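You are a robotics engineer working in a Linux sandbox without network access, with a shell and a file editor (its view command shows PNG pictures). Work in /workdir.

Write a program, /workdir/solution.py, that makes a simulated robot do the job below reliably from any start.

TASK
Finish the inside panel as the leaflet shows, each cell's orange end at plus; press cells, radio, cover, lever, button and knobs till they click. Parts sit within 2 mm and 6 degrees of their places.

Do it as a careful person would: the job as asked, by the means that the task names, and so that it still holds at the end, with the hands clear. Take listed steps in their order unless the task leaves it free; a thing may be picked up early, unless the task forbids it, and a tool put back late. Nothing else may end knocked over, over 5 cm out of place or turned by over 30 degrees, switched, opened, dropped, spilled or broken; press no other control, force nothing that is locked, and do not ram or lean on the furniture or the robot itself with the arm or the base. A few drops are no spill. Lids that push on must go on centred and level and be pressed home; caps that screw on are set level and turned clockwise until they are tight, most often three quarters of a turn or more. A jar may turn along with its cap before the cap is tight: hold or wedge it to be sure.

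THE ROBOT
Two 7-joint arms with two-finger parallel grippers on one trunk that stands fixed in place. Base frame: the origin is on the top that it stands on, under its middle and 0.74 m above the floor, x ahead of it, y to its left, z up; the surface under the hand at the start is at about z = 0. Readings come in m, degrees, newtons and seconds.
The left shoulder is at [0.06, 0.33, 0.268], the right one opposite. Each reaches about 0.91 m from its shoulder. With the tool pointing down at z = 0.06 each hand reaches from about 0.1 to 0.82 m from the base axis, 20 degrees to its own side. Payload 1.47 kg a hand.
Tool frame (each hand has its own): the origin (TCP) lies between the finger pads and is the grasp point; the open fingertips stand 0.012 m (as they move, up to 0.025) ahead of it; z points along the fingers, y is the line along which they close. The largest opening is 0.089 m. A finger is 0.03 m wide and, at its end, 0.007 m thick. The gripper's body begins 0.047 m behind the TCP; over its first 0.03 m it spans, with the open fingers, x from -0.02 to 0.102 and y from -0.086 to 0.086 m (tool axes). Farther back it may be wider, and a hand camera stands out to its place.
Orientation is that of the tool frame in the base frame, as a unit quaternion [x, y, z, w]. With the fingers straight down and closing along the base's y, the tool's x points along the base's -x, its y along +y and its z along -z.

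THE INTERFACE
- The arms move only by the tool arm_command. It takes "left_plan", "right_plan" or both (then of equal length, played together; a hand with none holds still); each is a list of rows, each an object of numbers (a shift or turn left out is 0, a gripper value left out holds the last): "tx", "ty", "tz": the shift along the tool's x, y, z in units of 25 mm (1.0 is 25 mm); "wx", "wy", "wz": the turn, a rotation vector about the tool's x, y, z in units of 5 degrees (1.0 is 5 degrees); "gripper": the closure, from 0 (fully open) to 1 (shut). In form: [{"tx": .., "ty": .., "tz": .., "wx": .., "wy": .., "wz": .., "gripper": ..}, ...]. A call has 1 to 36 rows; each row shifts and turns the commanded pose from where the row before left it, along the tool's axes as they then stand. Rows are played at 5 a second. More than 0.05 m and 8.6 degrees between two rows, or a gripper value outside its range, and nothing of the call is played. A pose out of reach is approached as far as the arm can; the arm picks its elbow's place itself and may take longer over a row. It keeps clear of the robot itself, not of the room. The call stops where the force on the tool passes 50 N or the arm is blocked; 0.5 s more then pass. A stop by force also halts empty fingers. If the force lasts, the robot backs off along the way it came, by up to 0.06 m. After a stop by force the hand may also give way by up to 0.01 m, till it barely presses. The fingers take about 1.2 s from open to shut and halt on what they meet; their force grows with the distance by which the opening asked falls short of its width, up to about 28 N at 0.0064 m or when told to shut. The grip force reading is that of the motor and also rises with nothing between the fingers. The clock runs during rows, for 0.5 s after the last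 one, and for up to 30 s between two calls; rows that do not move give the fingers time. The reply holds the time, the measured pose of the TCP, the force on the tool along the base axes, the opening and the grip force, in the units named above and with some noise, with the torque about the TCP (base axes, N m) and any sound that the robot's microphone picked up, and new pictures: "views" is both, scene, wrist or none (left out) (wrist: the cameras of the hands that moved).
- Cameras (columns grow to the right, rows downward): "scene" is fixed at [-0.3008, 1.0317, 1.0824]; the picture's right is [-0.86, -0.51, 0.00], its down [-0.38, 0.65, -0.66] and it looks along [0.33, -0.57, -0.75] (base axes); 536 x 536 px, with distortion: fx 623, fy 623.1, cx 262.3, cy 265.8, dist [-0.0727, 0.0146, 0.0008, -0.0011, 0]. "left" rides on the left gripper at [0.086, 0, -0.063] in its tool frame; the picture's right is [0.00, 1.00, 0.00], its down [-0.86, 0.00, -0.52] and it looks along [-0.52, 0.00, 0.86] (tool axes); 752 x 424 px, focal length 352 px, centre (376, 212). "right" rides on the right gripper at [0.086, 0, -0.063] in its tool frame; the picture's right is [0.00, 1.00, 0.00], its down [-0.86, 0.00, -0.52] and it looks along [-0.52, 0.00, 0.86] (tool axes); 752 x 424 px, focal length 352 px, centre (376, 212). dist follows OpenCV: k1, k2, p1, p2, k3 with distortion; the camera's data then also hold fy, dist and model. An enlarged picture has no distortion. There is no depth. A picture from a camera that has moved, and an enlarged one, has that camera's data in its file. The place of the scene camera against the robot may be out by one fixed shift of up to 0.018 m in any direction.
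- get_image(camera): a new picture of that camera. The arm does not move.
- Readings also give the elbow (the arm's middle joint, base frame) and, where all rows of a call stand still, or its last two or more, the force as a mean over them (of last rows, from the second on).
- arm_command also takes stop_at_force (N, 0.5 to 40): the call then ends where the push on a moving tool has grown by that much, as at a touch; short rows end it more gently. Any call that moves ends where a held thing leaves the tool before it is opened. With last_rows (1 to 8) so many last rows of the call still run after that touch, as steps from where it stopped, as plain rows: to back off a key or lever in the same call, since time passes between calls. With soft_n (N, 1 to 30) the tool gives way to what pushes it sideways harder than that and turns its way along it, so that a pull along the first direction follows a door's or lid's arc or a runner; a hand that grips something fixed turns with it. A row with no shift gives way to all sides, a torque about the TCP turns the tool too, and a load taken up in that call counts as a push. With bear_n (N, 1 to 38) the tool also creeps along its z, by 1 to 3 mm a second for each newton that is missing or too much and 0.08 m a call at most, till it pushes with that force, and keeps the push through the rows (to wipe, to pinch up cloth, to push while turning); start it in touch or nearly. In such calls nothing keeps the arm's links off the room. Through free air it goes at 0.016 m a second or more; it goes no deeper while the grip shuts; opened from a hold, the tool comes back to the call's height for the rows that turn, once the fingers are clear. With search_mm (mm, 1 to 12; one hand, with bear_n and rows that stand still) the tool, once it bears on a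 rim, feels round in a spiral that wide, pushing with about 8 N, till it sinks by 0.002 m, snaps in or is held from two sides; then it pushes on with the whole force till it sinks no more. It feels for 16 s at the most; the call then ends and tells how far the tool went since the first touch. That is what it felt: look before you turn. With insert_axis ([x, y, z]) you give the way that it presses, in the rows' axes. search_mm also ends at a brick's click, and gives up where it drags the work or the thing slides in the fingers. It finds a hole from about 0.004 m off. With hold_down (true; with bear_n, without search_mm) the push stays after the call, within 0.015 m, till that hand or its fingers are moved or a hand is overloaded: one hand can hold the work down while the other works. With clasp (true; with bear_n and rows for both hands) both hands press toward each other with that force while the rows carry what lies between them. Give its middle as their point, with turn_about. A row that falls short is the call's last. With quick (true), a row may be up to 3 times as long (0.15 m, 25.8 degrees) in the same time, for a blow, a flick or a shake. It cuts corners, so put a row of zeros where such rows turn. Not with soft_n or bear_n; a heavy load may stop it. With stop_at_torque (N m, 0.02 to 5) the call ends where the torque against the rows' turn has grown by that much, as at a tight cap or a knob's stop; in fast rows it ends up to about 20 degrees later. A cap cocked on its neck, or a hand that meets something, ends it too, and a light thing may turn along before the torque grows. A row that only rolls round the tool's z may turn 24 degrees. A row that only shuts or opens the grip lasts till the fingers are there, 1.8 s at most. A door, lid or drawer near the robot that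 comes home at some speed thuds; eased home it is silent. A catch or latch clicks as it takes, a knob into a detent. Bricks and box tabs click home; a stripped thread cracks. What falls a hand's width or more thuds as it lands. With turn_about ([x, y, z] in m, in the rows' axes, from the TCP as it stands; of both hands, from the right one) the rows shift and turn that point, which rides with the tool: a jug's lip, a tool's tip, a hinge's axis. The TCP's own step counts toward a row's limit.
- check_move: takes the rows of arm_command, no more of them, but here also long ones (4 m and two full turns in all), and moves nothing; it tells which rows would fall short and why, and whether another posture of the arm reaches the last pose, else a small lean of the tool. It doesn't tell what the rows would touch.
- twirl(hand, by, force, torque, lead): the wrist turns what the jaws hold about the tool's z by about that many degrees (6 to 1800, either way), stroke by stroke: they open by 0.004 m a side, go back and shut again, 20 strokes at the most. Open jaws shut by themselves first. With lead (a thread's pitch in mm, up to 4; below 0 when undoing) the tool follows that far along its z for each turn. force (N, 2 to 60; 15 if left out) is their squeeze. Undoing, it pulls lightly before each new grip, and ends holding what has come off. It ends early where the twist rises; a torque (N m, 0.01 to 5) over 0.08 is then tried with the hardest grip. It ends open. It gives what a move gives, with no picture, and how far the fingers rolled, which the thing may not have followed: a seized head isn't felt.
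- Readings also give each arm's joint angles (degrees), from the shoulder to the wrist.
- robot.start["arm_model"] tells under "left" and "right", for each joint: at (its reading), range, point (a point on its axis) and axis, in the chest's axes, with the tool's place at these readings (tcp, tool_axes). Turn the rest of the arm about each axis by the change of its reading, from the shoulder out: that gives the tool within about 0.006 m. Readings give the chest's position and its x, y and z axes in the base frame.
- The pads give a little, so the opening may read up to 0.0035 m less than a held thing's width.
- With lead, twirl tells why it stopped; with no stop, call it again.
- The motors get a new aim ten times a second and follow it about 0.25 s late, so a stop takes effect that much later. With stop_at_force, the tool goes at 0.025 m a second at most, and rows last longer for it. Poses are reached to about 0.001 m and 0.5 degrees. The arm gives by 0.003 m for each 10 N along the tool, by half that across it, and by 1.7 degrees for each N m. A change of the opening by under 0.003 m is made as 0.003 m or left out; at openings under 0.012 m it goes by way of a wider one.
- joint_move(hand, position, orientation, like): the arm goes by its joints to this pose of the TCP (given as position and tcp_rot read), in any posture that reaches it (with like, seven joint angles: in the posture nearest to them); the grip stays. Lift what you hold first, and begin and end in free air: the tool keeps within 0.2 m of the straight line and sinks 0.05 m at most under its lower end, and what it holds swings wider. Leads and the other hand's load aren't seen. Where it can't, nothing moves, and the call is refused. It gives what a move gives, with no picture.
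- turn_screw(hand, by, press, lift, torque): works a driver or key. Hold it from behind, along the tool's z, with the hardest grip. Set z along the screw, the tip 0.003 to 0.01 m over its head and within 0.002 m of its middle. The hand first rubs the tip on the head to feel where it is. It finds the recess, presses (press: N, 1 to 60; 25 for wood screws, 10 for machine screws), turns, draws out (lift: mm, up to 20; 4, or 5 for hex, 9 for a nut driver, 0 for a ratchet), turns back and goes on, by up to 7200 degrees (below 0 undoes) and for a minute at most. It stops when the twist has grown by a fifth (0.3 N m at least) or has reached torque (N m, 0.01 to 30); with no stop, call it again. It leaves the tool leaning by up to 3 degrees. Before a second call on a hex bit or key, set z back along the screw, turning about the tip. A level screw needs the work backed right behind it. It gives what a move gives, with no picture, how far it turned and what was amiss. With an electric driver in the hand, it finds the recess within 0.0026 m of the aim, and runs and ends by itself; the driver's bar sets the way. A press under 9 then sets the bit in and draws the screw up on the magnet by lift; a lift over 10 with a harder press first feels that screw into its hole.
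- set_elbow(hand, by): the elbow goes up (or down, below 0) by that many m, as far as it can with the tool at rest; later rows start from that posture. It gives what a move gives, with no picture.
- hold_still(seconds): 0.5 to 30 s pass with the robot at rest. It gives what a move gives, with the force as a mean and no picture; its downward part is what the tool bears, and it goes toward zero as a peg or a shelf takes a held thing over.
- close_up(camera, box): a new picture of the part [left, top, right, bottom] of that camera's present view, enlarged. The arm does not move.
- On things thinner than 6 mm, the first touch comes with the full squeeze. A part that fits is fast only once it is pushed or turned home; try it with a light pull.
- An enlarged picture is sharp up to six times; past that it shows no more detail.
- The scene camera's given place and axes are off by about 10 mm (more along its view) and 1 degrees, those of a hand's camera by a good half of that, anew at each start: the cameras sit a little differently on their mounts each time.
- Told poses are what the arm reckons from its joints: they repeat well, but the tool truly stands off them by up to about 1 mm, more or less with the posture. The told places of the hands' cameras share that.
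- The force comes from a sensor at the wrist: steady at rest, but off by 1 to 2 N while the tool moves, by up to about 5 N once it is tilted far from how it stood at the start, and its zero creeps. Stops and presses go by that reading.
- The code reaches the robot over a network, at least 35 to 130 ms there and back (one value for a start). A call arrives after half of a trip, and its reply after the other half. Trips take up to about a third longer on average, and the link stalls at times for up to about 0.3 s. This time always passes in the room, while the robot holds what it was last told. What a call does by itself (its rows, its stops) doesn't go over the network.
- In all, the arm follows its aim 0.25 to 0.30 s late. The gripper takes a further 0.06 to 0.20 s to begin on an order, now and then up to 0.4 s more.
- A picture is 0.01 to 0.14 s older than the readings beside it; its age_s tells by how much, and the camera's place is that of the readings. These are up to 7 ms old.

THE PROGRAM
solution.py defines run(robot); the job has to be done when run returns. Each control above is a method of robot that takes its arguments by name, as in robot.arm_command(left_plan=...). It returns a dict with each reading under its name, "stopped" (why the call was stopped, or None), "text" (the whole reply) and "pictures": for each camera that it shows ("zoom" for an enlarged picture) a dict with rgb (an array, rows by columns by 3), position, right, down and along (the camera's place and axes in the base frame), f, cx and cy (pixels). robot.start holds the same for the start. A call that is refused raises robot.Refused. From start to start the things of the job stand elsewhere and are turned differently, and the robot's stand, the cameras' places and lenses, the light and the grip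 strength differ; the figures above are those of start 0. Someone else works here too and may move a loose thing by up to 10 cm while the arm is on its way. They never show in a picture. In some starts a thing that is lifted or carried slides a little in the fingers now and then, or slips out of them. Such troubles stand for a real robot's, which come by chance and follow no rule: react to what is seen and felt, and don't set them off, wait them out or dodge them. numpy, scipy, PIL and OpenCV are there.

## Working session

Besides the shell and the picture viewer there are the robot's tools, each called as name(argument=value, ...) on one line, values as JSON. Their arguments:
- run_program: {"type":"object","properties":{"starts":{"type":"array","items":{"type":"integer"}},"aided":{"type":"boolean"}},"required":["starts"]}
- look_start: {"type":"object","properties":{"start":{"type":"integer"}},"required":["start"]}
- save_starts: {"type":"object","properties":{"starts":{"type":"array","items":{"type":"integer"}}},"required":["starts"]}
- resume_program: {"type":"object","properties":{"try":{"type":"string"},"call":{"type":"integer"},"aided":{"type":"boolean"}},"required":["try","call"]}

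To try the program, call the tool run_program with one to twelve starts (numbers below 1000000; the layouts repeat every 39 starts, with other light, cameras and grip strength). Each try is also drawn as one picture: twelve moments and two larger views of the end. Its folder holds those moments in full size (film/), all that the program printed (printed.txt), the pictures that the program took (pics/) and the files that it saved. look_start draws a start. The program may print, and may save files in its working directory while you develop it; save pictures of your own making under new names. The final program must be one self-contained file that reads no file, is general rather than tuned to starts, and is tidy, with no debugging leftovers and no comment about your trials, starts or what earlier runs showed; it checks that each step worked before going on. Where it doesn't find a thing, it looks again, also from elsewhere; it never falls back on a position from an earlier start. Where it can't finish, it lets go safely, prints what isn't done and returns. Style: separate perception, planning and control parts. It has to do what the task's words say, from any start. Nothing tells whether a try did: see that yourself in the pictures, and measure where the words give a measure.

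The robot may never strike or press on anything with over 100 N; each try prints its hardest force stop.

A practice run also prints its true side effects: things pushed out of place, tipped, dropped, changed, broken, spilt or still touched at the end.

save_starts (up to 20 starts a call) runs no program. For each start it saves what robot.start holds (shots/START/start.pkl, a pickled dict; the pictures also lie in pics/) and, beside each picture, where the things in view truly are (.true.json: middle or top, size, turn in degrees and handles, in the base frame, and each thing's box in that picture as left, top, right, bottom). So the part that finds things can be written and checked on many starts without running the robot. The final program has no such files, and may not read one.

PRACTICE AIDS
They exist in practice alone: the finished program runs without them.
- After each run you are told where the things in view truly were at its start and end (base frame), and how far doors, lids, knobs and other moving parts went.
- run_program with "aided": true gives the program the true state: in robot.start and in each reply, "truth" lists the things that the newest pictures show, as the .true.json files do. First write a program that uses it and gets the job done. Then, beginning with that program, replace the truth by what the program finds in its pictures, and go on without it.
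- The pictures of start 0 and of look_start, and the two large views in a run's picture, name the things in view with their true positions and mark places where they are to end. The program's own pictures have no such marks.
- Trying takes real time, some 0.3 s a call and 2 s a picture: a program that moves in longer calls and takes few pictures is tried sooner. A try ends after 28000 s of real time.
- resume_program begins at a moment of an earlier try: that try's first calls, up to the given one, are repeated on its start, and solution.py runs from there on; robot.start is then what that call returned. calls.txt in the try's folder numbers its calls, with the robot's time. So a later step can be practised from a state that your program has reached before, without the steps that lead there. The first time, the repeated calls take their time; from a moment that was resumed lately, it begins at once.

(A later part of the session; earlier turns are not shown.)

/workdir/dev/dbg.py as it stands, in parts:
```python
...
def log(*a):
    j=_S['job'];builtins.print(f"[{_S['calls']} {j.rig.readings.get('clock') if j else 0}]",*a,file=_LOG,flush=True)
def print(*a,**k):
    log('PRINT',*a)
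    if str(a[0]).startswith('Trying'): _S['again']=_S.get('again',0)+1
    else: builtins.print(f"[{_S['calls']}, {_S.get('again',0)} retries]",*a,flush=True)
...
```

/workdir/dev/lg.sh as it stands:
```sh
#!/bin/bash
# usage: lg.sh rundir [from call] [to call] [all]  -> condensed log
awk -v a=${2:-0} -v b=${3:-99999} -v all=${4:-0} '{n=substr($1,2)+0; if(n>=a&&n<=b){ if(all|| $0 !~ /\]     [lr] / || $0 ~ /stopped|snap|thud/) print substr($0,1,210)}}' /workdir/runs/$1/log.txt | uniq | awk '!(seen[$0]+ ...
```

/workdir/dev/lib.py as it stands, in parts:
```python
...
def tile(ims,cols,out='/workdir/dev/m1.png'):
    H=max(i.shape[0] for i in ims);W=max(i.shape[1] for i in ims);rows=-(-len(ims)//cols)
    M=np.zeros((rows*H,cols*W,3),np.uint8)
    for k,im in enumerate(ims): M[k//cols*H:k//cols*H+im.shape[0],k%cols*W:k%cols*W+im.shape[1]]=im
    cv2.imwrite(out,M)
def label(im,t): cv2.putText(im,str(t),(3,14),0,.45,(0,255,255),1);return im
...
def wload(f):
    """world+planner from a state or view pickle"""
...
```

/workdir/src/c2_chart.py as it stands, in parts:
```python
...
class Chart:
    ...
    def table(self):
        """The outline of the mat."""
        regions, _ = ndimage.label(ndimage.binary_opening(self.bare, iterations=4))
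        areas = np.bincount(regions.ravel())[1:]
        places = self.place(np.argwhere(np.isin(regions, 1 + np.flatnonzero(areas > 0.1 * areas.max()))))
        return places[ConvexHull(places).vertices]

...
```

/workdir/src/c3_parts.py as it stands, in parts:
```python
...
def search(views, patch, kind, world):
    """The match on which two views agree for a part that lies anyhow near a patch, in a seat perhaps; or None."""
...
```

```bash
cd /workdir; python3 -c "
exec(open('dev/lib.py').read())
r='runs/032_start190/'
ims=[label(cv2.resize(cv2.imread(r+f+'.jpg'),None,fx=.66,fy=.66),f) for f in ['v0046_pre_radio','v0066_sea0_radio','v0066_sea1_radio','v0071_sea1_radio','v0069_sea0_radio','v0169_pre_radio']]
tile(ims,3)"; cat src/b2_parts.py
```

```text
# ======================================================================================
# Models: the parts, the housing and the furniture
#
# A part's frame has its origin at the foot of the axis along which it goes in, and is parallel to the
# housing's frame once the part is home. That lies in the middle of the housing's top, y toward the knobs.
# ======================================================================================

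# Tests on a view's colour: (blue over red, want of green, brightness), all in logarithms.
HUES = {
    'blue': lambda colour: colour[..., 0] > 0.45,
    'red': lambda colour: (colour[..., 0] < -0.6) & (colour[..., 1] > 0.45),
    'yellow': lambda colour: (colour[..., 0] < -0.6) & (colour[..., 1] < 0.45),
}


@dataclass
class Pinch:
    """Two opposite faces that the pads can take: a frame between them with its y across, and their half sizes."""
    frame: np.ndarray
    width: float
    half: tuple
    cost: float = 0.0
    leans: tuple = tuple(range(0, 360, 15))     # the directions from which the fingers may come


def pinch(across, at, width, half, cost=0.0):
    lie = {'x': turn(Z, 90), 'y': np.eye(4), 'z': turn(X, 90)}[across]
    return [Pinch(shift(*at) @ lie, width, half, cost)]


def round_pinches(diameter, low, high, cost=0.0):
    return [Pinch(shift(z=(low + high) / 2) @ turn(Z, angle), diameter, (0, (high - low) / 2), cost)
            for angle in range(0, 180, 15)]


@dataclass
class Badge:
    """A mark that tells the ends of a part apart."""
    points: np.ndarray
    hue: str                    # None for print
    flip: np.ndarray            # turns the part end for end
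    facing: np.ndarray          # the line along which it is seen best


@dataclass(eq=False)
class Kind:
    name: str
    shape: Shape
    pinches: list
    order: int                  # in how many positions about its axis it looks the same
    seats: list                 # where it ends in the housing's frame
    lead: float                 # how far above its seat it first meets its socket
    loose: tuple = (0,)         # how far above its seat the fingers may let it go
    clicks: bool = True
    bite: float = 3.0           # how far the pads must reach onto its faces
    axis: np.ndarray = field(default_factory=lambda: Z)
    hue: str = None
    badge: Badge = None
    base: 'Kind' = None         # the part that forms its socket, where the housing doesn't

    @property
    def turns(self):
        return np.array([turn(self.axis, 360 * k / self.order) for k in range(self.order)])

    def upright(self, T):
        """The same pose with a part that can roll rolled until its z points highest."""
        return T @ turn(X, -np.degrees(np.arctan2(T[2, 1], T[2, 2]))) if self.axis is X else T

    def filling(self):
        points = lattice(self.shape.low + 0.3, self.shape.high - 0.3, max(1.2, self.shape.radius / 22))
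        return points[self.shape.distance(points) < 0]


def mark(outline, z, at=(0, 0)):
    return at_height(outline + at, z), Z


def carrier_shape():
    solids = [slab(58, 90, 0, 3, bottom=0.8)] + [slab(3, 90, 2.8, 20.5, top=0.6, at=(x, 0)) for x in (27.5, -27.5)]
    solids += [slab(24, 3, 2.8, 8.5, top=0.7, at=(0, y + side)) for y in CELL_ROWS for side in (9, -9)]
    return Shape(solids, [mark(rectangle(3, 6.6), 3.3, (-16.5, y)) for y in CELL_ROWS], spacing=0.8)


def knob_kind(name, blade, diameter, shoulder, y, hue=None):
    shape = Shape([slab(blade, 4, 0, 9.5, bottom=0.6), disc(diameter, 9, shoulder, top=1, bottom=0.8),
                   slab(diameter - 0.4, 8.2, shoulder - 0.5, 26, corner=2.2, top=1)], spacing=0.5)
    fin = (0, 0, (shoulder + 25) / 2), (25 - shoulder) / 2
    pinches = (pinch('y', fin[0], 8.2, (diameter / 2 - 2.5, fin[1]))
               + pinch('x', fin[0], diameter - 0.4, (2, fin[1]), cost=3)
               + pinch('y', (0, 0, 5), 4, (blade / 2, 4), cost=2) + pinch('x', (0, 0, 5), blade, (2, 4), cost=2)
               + round_pinches(diameter, 9.8, shoulder - 1, cost=2))
    return Kind(name, shape, pinches, 2, [shift(0, y, -9)], lead=9, loose=(0, 2), hue=hue)


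CELL_ROWS = (32.25, 10.75, -10.75, -32.25)
POCKET, HUB = -110.0, 12.0
LYING = turn(Y, 90)

RADIO = Kind(
    'radio', Shape([slab(28, 10, 0, 25, bottom=0.8)], spacing=0.5),
    pinch('y', (0, 0, 13), 10, (14, 12)) + pinch('x', (0, 0, 13), 28, (5, 12), cost=0.5)
    + pinch('z', (0, 0, 12.5), 25, (13, 4.2), cost=1),
    2, [shift(0, -40, -15)], lead=15, loose=(0, 3), hue='blue',
    badge=Badge(lattice((-9, -2, 25.1), (9, 2, 25.1), 0.4), None, shift(z=25) @ turn(Y, 180), Z))
CARRIER = Kind(
    'carrier', carrier_shape(),
    pinch('x', (0, 0, 10.5), 58, (45, 9.5))
    + pinch('x', (27.5, 0, 14), 3, (45, 6), cost=3) + pinch('x', (-27.5, 0, 14), 3, (45, 6), cost=3),
    1, [shift(0, POCKET, -15)], lead=15, loose=(0, 2, 4), clicks=False,
    badge=Badge(np.concatenate([lattice((16, y - 2, 3.4), (20, y + 2, 3.4), 0.8) for y in CELL_ROWS]
                               + [lattice((26.8, -40, 20.7), (28.2, 40, 20.7), 1.4)]), 'red', turn(Z, 180), Y))
CELL = Kind(
    'cell', Shape([carry(LYING, solid) for solid in (disc(14.26, -25, 10, bottom=0.7), disc(14.26, 10, 24.1, top=0.7),
                                                     disc(5, 21, 25, sides=12))], spacing=0.6),
    [Pinch(turn(X, roll), 14.26, (23.5, 0), abs(roll) / 15, tuple(range(135, 226, 5))) for roll in (0, 15, -15, 30, -30)],
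    24, [shift(0, POCKET + y, -4.9) for y in CELL_ROWS], lead=17, loose=(7, 9, 11, 13), bite=1.2, axis=X,
    hue='yellow', base=CARRIER,
    badge=Badge(carry(LYING, disc(14.5, 13, 22, top=0.1, bottom=0.1)), 'yellow', turn(Z, 180), Y))
COVER = Kind(
    'cover', Shape([slab(66, 100, 0, 9, corner=5, top=1), slab(32, 12, 8.5, 17.7, corner=2, top=0.8)], spacing=0.8),
    pinch('y', (0, 0, 13), 12, (14, 4)) + pinch('x', (0, 0, 13), 32, (4, 4), cost=1)
    + pinch('x', (0, 0, 4), 66, (45, 4), cost=1),
    2, [shift(0, POCKET, 0)], lead=6)
CASSETTE = Kind(
    'cassette', Shape([disc(32, 0, 9.9, top=0.2, bottom=0.5), slab(40, 6, 0, 9.9), disc(22, 9.5, 18, top=1)],
                      [mark(rectangle(10.35, 10.35), 18), mark(rectangle(8.5, 8.5), 17)], spacing=0.5),
    round_pinches(22, 10, 17) + round_pinches(32, 0.5, 9.7, cost=1),
    2, [shift(0, HUB, -10)], lead=10, loose=(0, 3), clicks=False, hue='yellow')
SPINDLE = Kind(
    'spindle', Shape([slab(8, 8, 0, 40, top=0.8, bottom=0.8)], spacing=0.5),
    pinch('x', (0, 0, 20), 8, (4, 19)) + pinch('y', (0, 0, 20), 8, (4, 19)),
    4, [shift(0, HUB, -15)], lead=23, loose=(0, 4), clicks=False, base=CASSETTE)
LEVER = Kind(
    'lever', Shape([disc(24, 0, 22.5, bottom=0.8), slab(35, 94, 22, 31, corner=5, top=1, bottom=1, at=(0, -25))],
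                   [mark(circle(10.4, 12), 31), mark(circle(8.4, 12), 30)], spacing=0.7),
    pinch('x', (0, 0, 26.5), 35, (17, 3.5)) + pinch('x', (0, -42, 26.5), 35, (25, 3.5), cost=0.5)
    + pinch('z', (0, -44, 26.5), 9, (16.5, 27), cost=1) + round_pinches(24, 1, 22, cost=2),
    1, [shift(0, HUB, 8)], lead=17, base=SPINDLE)
BUTTON = Kind(
    'button', Shape([disc(8, 0, 7.5, bottom=0.7, sides=16), disc(21, 6.8, 14.5, top=1.5)], spacing=0.5),
    round_pinches(20.6, 7.2, 13) + round_pinches(8, 0.7, 6.8, cost=1) + pinch('z', (0, 0, 7.25), 14.5, (2.4, 2.4), cost=2),
    24, [shift(0, HUB, 32)], lead=7, base=LEVER)
RED_KNOB = knob_kind('privacy knob', 8, 23, 13, 115.5, 'red')
BLACK_KNOB = knob_kind('thumb knob', 12, 27, 14, 68)

STEPS = (RADIO, CARRIER, CELL, COVER, CASSETTE, SPINDLE, LEVER, BUTTON, RED_KNOB, BLACK_KNOB)
PALE = (CARRIER, SPINDLE, BUTTON)       # their colour is lost on the white boards


def housing_shape():
    marks = [mark(circle(4.5, 12), 0.5, at) for at in ((26, -53.8), (-26, -53.8), (0, 157.5))]
    marks.append(mark(circle(5, 12), 0, (26, -18)))
    for wider, z in ((2, 0), (0, -1)):
        for across, along, y in ((58.4, 90.4, POCKET), (28.2, 10.2, -40), (12.3, 4.3, 68), (8.3, 4.3, 115.5)):
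            marks.append(mark(rectangle(across + wider, along + wider), z, (0, y)))
        half = circle(32.9 + wider, 32)[1:16:2]
        notch = np.array([40.4 + wider, 6.4 + wider]) / 2
        half[[0, -1], 1] = notch[1]
        half = np.r_[[notch], half, [notch * [-1, 1]]]
        marks.append(mark(np.r_[half, -half], z, (0, HUB)))
    return Shape([slab(70, 335, -26, 0, corner=7.5, top=1, at=(0, -1))], marks, spacing=0.8)


HOUSING = housing_shape()
HOUSING_TOP = 35.0
POCKET_WALLS = Shape([block(xs, ys, (-26, 0)) for xs, ys in (
    ((-35, 35), (POCKET + 45.5, 166.5)), ((-35, 35), (-168.5, POCKET - 45.5)),
    ((-35, -29.5), (-168, 0)), ((29.5, 35), (-168, 0)))], spacing=50)
SUNKEN = shift(z=-0.7)      # walls that hide what lies in the housing must leave the chamfers of its sockets in sight
FIXTURE = Shape([block((-59, 47), (-192, 192), (-35, -22)), block((-42, 42), (-175, 175), (-26, -10))], spacing=4)
HOLDER = (-35, 75, 5)       # where the spindle stands on the parts board
PEGS = Shape([slab(26, 26, 5, 18, at=HOLDER[:2]), slab(22, 18, 5, 15, at=(-35, 15)), slab(22, 18, 5, 15, at=(-35, -45)),
              slab(7.6, 7.6, 5, 20, at=(35, 73)), slab(20, 9, 5, 27, at=(35, 5)),
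              disc(16, 5, 13, sides=12) + (35, -88, 0)], spacing=2)
PARTS_BOARD = Shape([slab(140, 220, 0, 5, corner=6)] + [peg.corners for peg in PEGS.solids], spacing=2)
CELL_BOARD = Shape([slab(70, 190, 0, 5, corner=6, top=0.7)] + [slab(28, 3, 4.8, 10.5, top=0.8, at=(0, 48 * k + side))
                                                      for k in (-1.5, -0.5, 0.5, 1.5) for side in (9, -9)], spacing=2)
BOARDS, BOARD_TOP = (PARTS_BOARD, CELL_BOARD), 5.0
EASEL = Shape([np.r_[block((-96, 97), (-210, 210), (0, 3)), block((55, 97), (-210, 210), (265,))]], spacing=5)
MAST = Shape([disc(106, 0, 55), block((-140, 35), (-35, 35), (50, 90)), block((-140, 73), (-26, 26), (86, 103)),
              loft((circle(44, 8) + (-5, 0), 100), (circle(44, 8) + (-200, 0), 1000))], spacing=20)
ARM_FOOT = Shape([disc(130, 0, 12), disc(96, 0, 200), block((-95, -40), (-30, 30), (0, 55))], spacing=20)
BEHIND = Shape([block((-700, -130), (-1000, 1000), (0, 330))], spacing=200)     # room that the cameras never see
BEYOND = Shape([block((0, 800), (-1500, 1500), (0, 1500))], spacing=500)        # past the table's far edge
AHEAD = Shape([block((360, 800), (-700, 700), (0, 268))], spacing=200)          # where the easel may stand
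```

View /workdir/dev/m1.png

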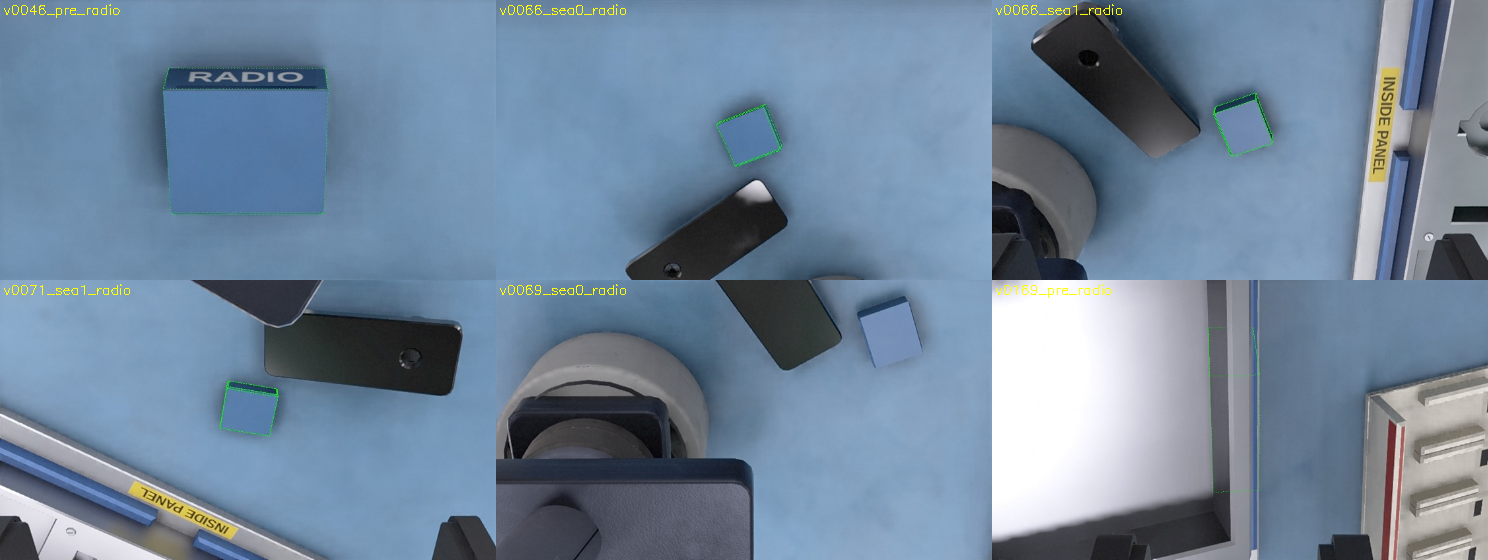

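```bash
cd /workdir; for r in runs/032_start*; do echo "== $r $(tail -1 $r/printed.txt | cut -c1-80)"; grep -a "PRINT" $r/log.txt | grep -av "end clock" | sed 's/PRINT Trying again: //' | cut -c1-90 | head -22 | tr '\n' ';'; echo; done
```

```text
== runs/032_start180 [509, 3 retries] end clock 1113.0 cpu 399 wall 2255
[226 398.5] the cover slipped out of the fingers.;[248 444.9] the cover slipped out of the fingers.;[305 559.5] the spindle lies a little otherwise than it seemed.;[507 1077.4] PRINT Stopped, as no way was found to take the thumb knob. Not fitted: thumb ;
== runs/032_start182 [603, 4 retries] end clock 1330.4 cpu 612 wall 2853
[75 164.1] the radio slipped out of the fingers.;[318 690.6] the cover slipped out of the fingers.;[503 1072.8] the thumb knob slipped out of the fingers.;[565 1253.9] the thumb knob slipped out of the fingers.;[601 1325.8] PRINT All parts are fitted.;
== runs/032_start183 [434, 2 retries] end clock 777.1 cpu 175 wall 1408
[249 447.4] the cover has moved in the fingers.;[255 455.6] the cover has moved in the fingers.;[432 771.9] PRINT All parts are fitted.;
== runs/032_start184 [490, 0 retries] end clock 995.0 cpu 240 wall 1850
[488 989.7] PRINT All parts are fitted.;
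== runs/032_start185 [426, 1 retries] end clock 786.8 cpu 160 wall 1452
[228 401.5] the right hand did not arrive.;[424 782.2] PRINT All parts are fitted.;
== runs/032_start187 [474, 1 retries] end clock 924.7 cpu 182 wall 1689
[266 486.0] the cover has moved in the fingers.;[472 919.6] PRINT All parts are fitted.;
== runs/032_start188 [1389, 16 retries] end clock 7092.3 cpu 13067 wall 19521
[255 459.6] the fingers missed the cassette.;[329 619.4] the lever slipped out of the fingers.;[469 1486.5] the lever lies a little otherwise than it seemed.;[476 1508.2] the fingers missed the lever.;[541 1856.8] the lever is not where it was.;[604 2175.3] the lever is not where it was.;[666 2493.1] the lever is not where it was.;[728 2808.6] the lever lies a little otherwise than it seemed.;[735 2822.8] the fingers missed the lever.;[798 3139.0] the lever is not where it was.;[865 3467.0] the fingers missed the lever.;[879 3517.5] the fingers missed the lever.;[940 3832.6] the lever is not where it was.;[957 3922.6] the fingers missed the lever.;[1019 4239.6] the lever is not where it was.;[1198 5569.7] the lever is not where it was.;[1387 7057.4] PRINT Stopped, as the lever is nowhere to be seen. Not fitted: lever, button;
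== runs/032_start189 [573, 4 retries] end clock 1288.5 cpu 546 wall 2775
[55 111.9] the radio slipped out of the fingers.;[230 617.2] the cell slipped out of the fingers.;[340 808.7] the cover slipped out of the fingers.;[353 853.4] the cover is not where it was.;[570 1282.2] PRINT All parts are fitted.;
== runs/032_start190 [685, 8 retries] end clock 3360.4 cpu 3929 wall 7599
[54 104.5] the radio slipped out of the fingers.;[169 624.3] the radio lies a little otherwise than it seemed.;[172 626.9] the radio lies a little otherwise than it seemed.;[175 629.4] the radio lies a little otherwise than it seemed.;[178 631.7] the radio lies a little otherwise than it seemed.;[186 643.0] the fingers missed the radio.;[281 949.7] the fingers missed the radio.;[382 1447.4] the radio is not where it was.;[683 3352.4] PRINT Stopped, as the radio is nowhere to be seen. Not fitted: radio, carrier;
== runs/032_start191 [511, 5 retries] end clock 1030.2 cpu 271 wall 1990
[239 441.1] the cover slipped out of the fingers.;[288 539.7] the cassette slipped out of the fingers.;[383 763.1] the button slipped out of the fingers.;[414 843.5] the button did not find its socket.;[459 918.9] the thumb knob slipped out of the fingers.;[509 1024.8] PRINT All parts are fitted.;
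== runs/032_start192 [413, 0 retries] end clock 775.4 cpu 150 wall 1388
[411 770.4] PRINT All parts are fitted.;
== runs/032_start193 [599, 11 retries] end clock 1399.8 cpu 651 wall 3124
[96 223.8] the carrier slipped out of the fingers.;[138 333.9] the carrier did not find its socket.;[144 339.0] the carrier has moved in the fingers.;[301 605.7] the cover has moved in the fingers.;[352 710.2] the spindle lies a little otherwise than it seemed.;[384 789.1] the lever lies a little otherwise than it seemed.;[393 828.8] the fingers missed the lever.;[441 1053.2] the lever lies a little otherwise than it seemed.;[461 1123.6] the lever did not find its socket.;[466 1127.6] the lever has moved in the fingers.;[478 1143.3] the left arm was stopped on its way.;[597 1395.5] PRINT All parts are fitted.;
```

```bash
cd /workdir; cat > dev/slips.py <<'E'
import sys,glob,re
for r in sorted(glob.glob(sys.argv[1])):
    L=open(r+'/log.txt',errors='ignore').read().split('\n')
    for i,l in enumerate(L):
        if 'PRINT' in l and 'slipped' in l:
            print('==',r[-12:],l[:70])
            j=i+1;n=0
            while j<len(L) and 'plan_take' not in L[j] and n<int(sys.argv[2]):
                if re.search('look round|search|recognise|SURVEY|PRINT',L[j]): print('    ',re.sub(r'array|\s+',' ',L[j])[:150]);n+=1
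                j+=1
E
python3 dev/slips.py 'runs/032*' 7 | cut -c1-170
```

```text
== 032_start180 [226 398.5] PRINT Trying again: the cover slipped out of the fingers.
     [229 402.3] look round True [([508.0, -72.0], [66.0, 100.0]), ([517.0, -54.0], [71.0, 103.0])]
     [233 405.5] look round True [([508.0, -72.0], [66.0, 100.0]), ([517.0, -54.0], [71.0, 103.0])]
     [236 408.6] search 12s [507.8 -71.9 0. ] [ 66. 100.] cover -> (0.91,  ([516.7, -54.8, 8.5]), 0, None)
== 032_start180 [248 444.9] PRINT Trying again: the cover slipped out of the fingers.
     [249 444.9] look round True [([510.0, -50.0], [66.0, 100.0])]
     [254 451.7] search 12s [510.1 -49.5 0. ] [ 66.2 100.1] cover -> (0.92,  ([510.9, -46. , 8.8]), 0, None)
== 032_start182 [75 164.1] PRINT Trying again: the radio slipped out of the fingers.
     [76 164.1] look round True [([263.0, -34.0], [25.0, 35.0]), ([77.0, 18.0], [18.0, 20.0]), ([116.0, -82.0], [32.0, 40.0])]
     [80 168.3] look round False [([263.0, -34.0], [25.0, 35.0]), ([116.0, -82.0], [32.0, 40.0])]
     [82 170.4] look round True [([263.0, -34.0], [25.0, 35.0]), ([116.0, -82.0], [32.0, 40.0])]
     [85 173.2] search 17s [263.4 -34.1 35. ] [25. 35.2] radio -> None
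     [87 192.6] search 7s [116. -82. 0.] [32. 40.] radio -> (0.83,  ([108.2, -84.9, 5. ]), 90, [0.0, 0.0])
     [89 202.3] search 93s [263.4 -34.1 35. ] [25. 35.2] radio -> None
     [91 238.2] search 7s [116. -82. 0.] [32. 40.] radio -> (0.85,  ([108.9, -84. , 5. ]), 90, [0.0, 0.0])
== 032_start182 [318 690.6] PRINT Trying again: the cover slipped out of the fingers.
     [321 694.5] look round True [([379.0, -214.0], [66.0, 100.0])]
     [324 697.9] search 12s [ 379.4 -213.6 0. ] [ 66. 100.] cover -> (0.96,  ([ 367.9, -224.4, 8.8]), 0, None)
== 032_start182 [503 1072.8] PRINT Trying again: the thumb knob slipped out of the fin
     [504 1072.8] look round False []
     [508 1078.7] recognise 5s [53.8 33.5] [ 7.4 22.8] ['thumb knob'] -> None
     [510 1086.8] recognise 5s [53.8 33.5] [ 7.4 22.8] ['thumb knob'] -> None
     [510 1086.8] search 25s [53.8 33.5 0. ] [ 7.4 22.8] thumb knob -> None
     [514 1123.2] recognise 5s [53.8 33.5] [ 7.4 22.8] ['thumb knob'] -> None
     [514 1123.2] search 69s [53.8 33.5 0. ] [ 7.4 22.8] thumb knob -> None
     [534 1176.1] SURVEY 7s [('EASEL', [577.0, 62.0]), ('FIXTURE', [270.0, 52.0]), ('HOUSING', [270.0, 52.0]), ('PARTS_BOARD', [309.0, 392.0]), ('CELL_BOAR
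== 032_start182 [565 1253.9] PRINT Trying again: the thumb knob slipped out of the fin
     [568 1257.7] look round True [([270.0, 120.0], [27.0, 27.0]), ([332.0, 108.0], [8.0, 24.0])]
     [571 1259.7] look round True [([270.0, 120.0], [27.0, 27.0]), ([332.0, 108.0], [8.0, 24.0])]
     [574 1263.4] search 22s [270.2 119.8 35. ] [26.8 26.8] thumb knob -> (0.84,  ([295.3, 112. , 46.1]), 38, None)
== 032_start188 [329 619.4] PRINT Trying again: the lever slipped out of the fingers.
     [332 624.6] look round False [([250.0, 529.0], [6.0, 12.0])]
     [334 626.8] look round True [([250.0, 529.0], [6.0, 12.0])]
     [337 630.6] search 29s [250. 529. 0.] [ 6. 12.] lever -> None
     [339 663.2] search 114s [250. 529. 0.] [ 6. 12.] lever -> None
     [340 663.2] recognise 9s [238. 474.] [24. 24.] ['thumb knob', 'button', 'privacy knob'] -> ('thumb knob', 0.97, False,  ([240.7, 475.8, 18. ]), 0, Non
     [342 704.2] recognise 9s [330. 575.] [22. 24.] ['button', 'thumb knob', 'privacy knob'] -> ('button', 0.9, False,  ([331.1, 575.1, 7.3]), 0, None)
     [360 736.9] SURVEY 7s [('EASEL', [502.0, 299.0]), ('FIXTURE', [221.0, 200.0]), ('HOUSING', [221.0, 200.0]), ('PARTS_BOARD', [216.0, 516.0]), ('CELL_BO
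== 032_start189 [55 111.9] PRINT Trying again: the radio slipped out of the fingers.
     [56 111.9] look round False [([163.0, -225.0], [32.0, 36.0])]
     [60 117.8] look round True [([163.0, -225.0], [32.0, 36.0])]
     [66 129.4] search 6s [ 162.8 -225.5 0. ] [31.6 36. ] radio -> (0.96,  ([ 161.9, -229.4, 5. ]), 90, [0.5, 0.0])
     [69 143.9] search 52s [ 162.8 -225.5 0. ] [31.6 36. ] radio -> None
     [70 143.9] recognise 7s [ 184. -146.] [24. 28.] ['thumb knob', 'radio', 'button', 'privacy knob'] -> ('button', 0.96, False,  ([ 181.3, -146. , 7.3]),
     [72 183.8] recognise 8s [379. -85.] [30. 30.] ['privacy knob', 'radio', 'thumb knob'] -> ('privacy knob', 0.92, False,  ([377.7, -85.4, 13.1]), 0, Non
     [74 195.2] recognise 3s [ 185.6 -495.8] [16.1 49.2] ['cell', 'radio'] -> ('cell', 1.0, False,  ([ 186.9, -497.2, 12. ]), 0, 2.0)
== 032_start189 [230 617.2] PRINT Trying again: the cell slipped out of the fingers.
     [231 617.2] look round False [([347.0, -400.0], [23.0, 61.0])]
     [234 621.4] look round True [([347.0, -400.0], [23.0, 61.0])]
     [237 624.8] search 8s [ 347.1 -400.3 0. ] [23.3 60.6] cell -> (0.84,  ([ 350.4, -401.3, 7.1]), 0, [2.0, 2.0])
== 032_start189 [340 808.7] PRINT Trying again: the cover slipped out of the fingers.
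     [343 812.5] look round True [([305.0, -261.0], [66.0, 100.0]), ([373.0, -262.0], [70.0, 100.0])]
     [346 815.5] look round True [([305.0, -261.0], [66.0, 100.0]), ([373.0, -262.0], [70.0, 100.0])]
     [349 819.0] search 38s [ 305. -260.8 34. ] [ 66.1 100. ] cover -> (0.66,  ([ 267.5, -264.4, 45. ]), 4, None)
== 032_start190 [54 104.5] PRINT Trying again: the radio slipped out of the fingers.
     [55 104.5] look round False [([71.0, 11.0], [22.0, 30.0]), ([142.0, 49.0], [34.0, 34.0])]
     [59 109.5] look round True [([71.0, 11.0], [22.0, 30.0]), ([142.0, 49.0], [34.0, 34.0])]
     [61 109.5] look round True [([71.0, 11.0], [22.0, 30.0]), ([142.0, 49.0], [34.0, 34.0])]
     [64 113.2] search 10s [71. 11. 0.] [22. 30.] radio -> None
     [66 125.0] search 6s [142.3 49.1 0. ] [33.5 34.2] radio -> (0.87,  ([142.2, 51.1, 5. ]), 90, [0.0, 0.0])
     [69 136.0] search 49s [71. 11. 0.] [22. 30.] radio -> None
     [71 167.1] search 6s [142.3 49.1 0. ] [33.5 34.2] radio -> (0.91,  ([141.1, 51. , 5. ]), 90, [0.0, 0.0])
== 032_start191 [239 441.1] PRINT Trying again: the cover slipped out of the fingers.
     [242 445.0] look round True [([295.0, -115.0], [66.0, 100.0]), ([305.0, -155.0], [56.0, 78.0])]
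     [244 445.0] look round True [([295.0, -115.0], [66.0, 100.0]), ([305.0, -155.0], [56.0, 78.0])]
     [247 449.0] search 17s [ 295.2 -115.2 35. ] [ 66. 100.1] cover -> (0.85,  ([ 297.3, -134.9, 28.6]), 25, None)
== 032_start191 [288 539.7] PRINT Trying again: the cassette slipped out of the finger
     [292 548.4] look round True [([108.0, 182.0], [32.0, 33.0])]
     [296 556.5] search 15s [107.8 182.4 0. ] [32. 33.1] cassette -> (0.89,  ([108.9, 183.7, 9. ]), 0, None)
== 032_start191 [383 763.1] PRINT Trying again: the button slipped out of the fingers.
     [384 763.1] look round True [([191.0, 304.0], [25.0, 25.0]), ([74.0, 121.0], [29.0, 78.0])]
     [389 771.2] look round False [([191.0, 304.0], [25.0, 25.0])]
     [391 773.3] search 9s [190.7 303.7 0. ] [25. 25.] button -> (0.87,  ([193.4, 297.4, 7.6]), 43, None)
== 032_start191 [459 918.9] PRINT Trying again: the thumb knob slipped out of the fing
     [460 918.9] look round False [([178.0, 317.0], [30.0, 72.0]), ([350.0, 521.0], [26.0, 28.0])]
     [463 923.4] look round False [([350.0, 521.0], [26.0, 28.0])]
     [465 925.6] look round True [([350.0, 521.0], [26.0, 28.0]), ([318.0, 382.0], [12.0, 16.0])]
     [468 928.0] look round False [([350.0, 521.0], [26.0, 28.0])]
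     [470 931.4] search 15s [350. 521. 0.] [26. 28.] thumb knob -> (0.85,  ([348.2, 521.9, 10.6]), 128, None)
== 032_start193 [96 223.8] PRINT Trying again: the carrier slipped out of the fingers.
     [99 228.6] look round True [([220.0, -61.0], [58.0, 90.0]), ([65.0, 23.0], [10.0, 14.0])]
     [102 230.7] look round True [([220.0, -61.0], [58.0, 90.0]), ([65.0, 23.0], [10.0, 14.0])]
     [105 234.2] search 27s [220.1 -60.8 35. ] [58.1 90. ] carrier -> (0.84,  ([220.5, -57.8, 37.7]), 10, [0.0, 0.4])
```

```bash
cd /workdir; dev/lg.sh 032_start188 318 331 1 | cut -c1-260; python3 -c "
exec(open('dev/lib.py').read())
W,P=wload('runs/032_start188/s0329.pkl');print(W.table.tolist())"; sed -n 326,332p runs/032_start188/calls.txt | cut -c1-200; ls runs/032_start188/film
```

```text
[318 600.0]     l grip 0.45 p [ 44.5 623.9 179.4] e [ 0.4  0.1 -0. ] gap 48.9 F [-0.3  1.   0.7]   
[319 602.2]     l joint_move p [ 53.9 582.  103.4] e [ 0.2  0.1 -0.5] gap 48.9 F [-0.5  0.5  0.8]   
[321 602.2]   confirm lever [ 0.3  0.1 -0.1  0.  -0.  -0.1] 0.99 [ 42.4 588.2   9.9]
[322 604.3]     l rows4  p [ 55.8 580.5  79.9] e [-0.1 -0.4 -0. ] gap 48.9 F [-0.3  0.2  0.5]   
[323 606.8]     l rows9 stop_at_force=6 p [ 59.  579.2  43.9] e [ 0.4 -0.2 -0.1] gap 48.9 F [-0.3  0.5  0.3]   
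[324 608.5]     l grip 1.00 p [ 59.  579.2  44.1] e [ 0.4 -0.2  0.1] gap 34.8 F [-0.1  0.6  0.5]   
[325 610.7]     l rows8  p [ 59.  578.9  99.3] e [ 0.  -0.3  0.2] gap 34.8 F [ 0.1  0.4 -0.7]   
[326 610.7]   in hand lever [-0.1 -0.   0.1  0.3  0.5  0.1] sup 0.63 0.94
[326 610.7] ADVANCE lever
[326 610.7]   plan_put 0s left cost 9.7 tilt 15 w 34.8 open 39 short 0 grip [   0.1    4.2   41.4  119.3 -119.4   14.9]
[327 614.8]     l joint_move p [131.3 642.9 118.8] e [-0.8 -0.2  0.5] gap 34.8 F [-0.2  0.9 -0.3]   
[327 614.8]   !! joint_move the robot refused joint_move: it found no way there; nothing moved
[329 619.4]   !! joint_move the lever slipped out of the fingers
[329 619.4] PRINT Trying again: the lever slipped out of the fingers.
[329 619.4] ADVANCE lever
[329 619.4]   plan_look 0s left cost 3.8 tilt 5 w 88.8 open 89 short 0.0 grip [ 263.2  706.6  179.4  -87.8 -152.1   -3.8]
[330 622.7]     l grip 0.00 p [268.  647.7 172.1] e [ 0.7  0.4 -0.4] gap 88.8 F [-0.5  1.   0.3]   
[331 624.6]     l joint_move p [263.2 706.9 179. ] e [ 0.   0.3 -0.4] gap 88.8 F [-0.2  0.6  0.9]   
[[-104.0, 818.0], [-112.0, 810.0], [-114.0, -362.0], [-114.0, -386.0], [-112.0, -416.0], [-104.0, -424.0], [80.0, -424.0], [636.0, -418.0], [664.0, -416.0], [672.0, -408.0], [672.0, -290.0], [670.0, -234.0], [650.0, 58.0], [564.0, 598.0], [464.0, 810.0], [456.0, 818.0]]
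326 610.8 s close_up
327 614.8 s joint_move
328 616.8 s joint_move
329 619.4 s hold_still
330 622.7 s arm_command
331 624.6 s joint_move
332 624.8 s get_image
00_0s.png
01_117s.png
02_232s.png
03_566s.png
04_988s.png
05_1617s.png
06_2295s.png
07_3391s.png
08_4001s.png
09_4955s.png
10_5831s.png
11_7092s.png
```

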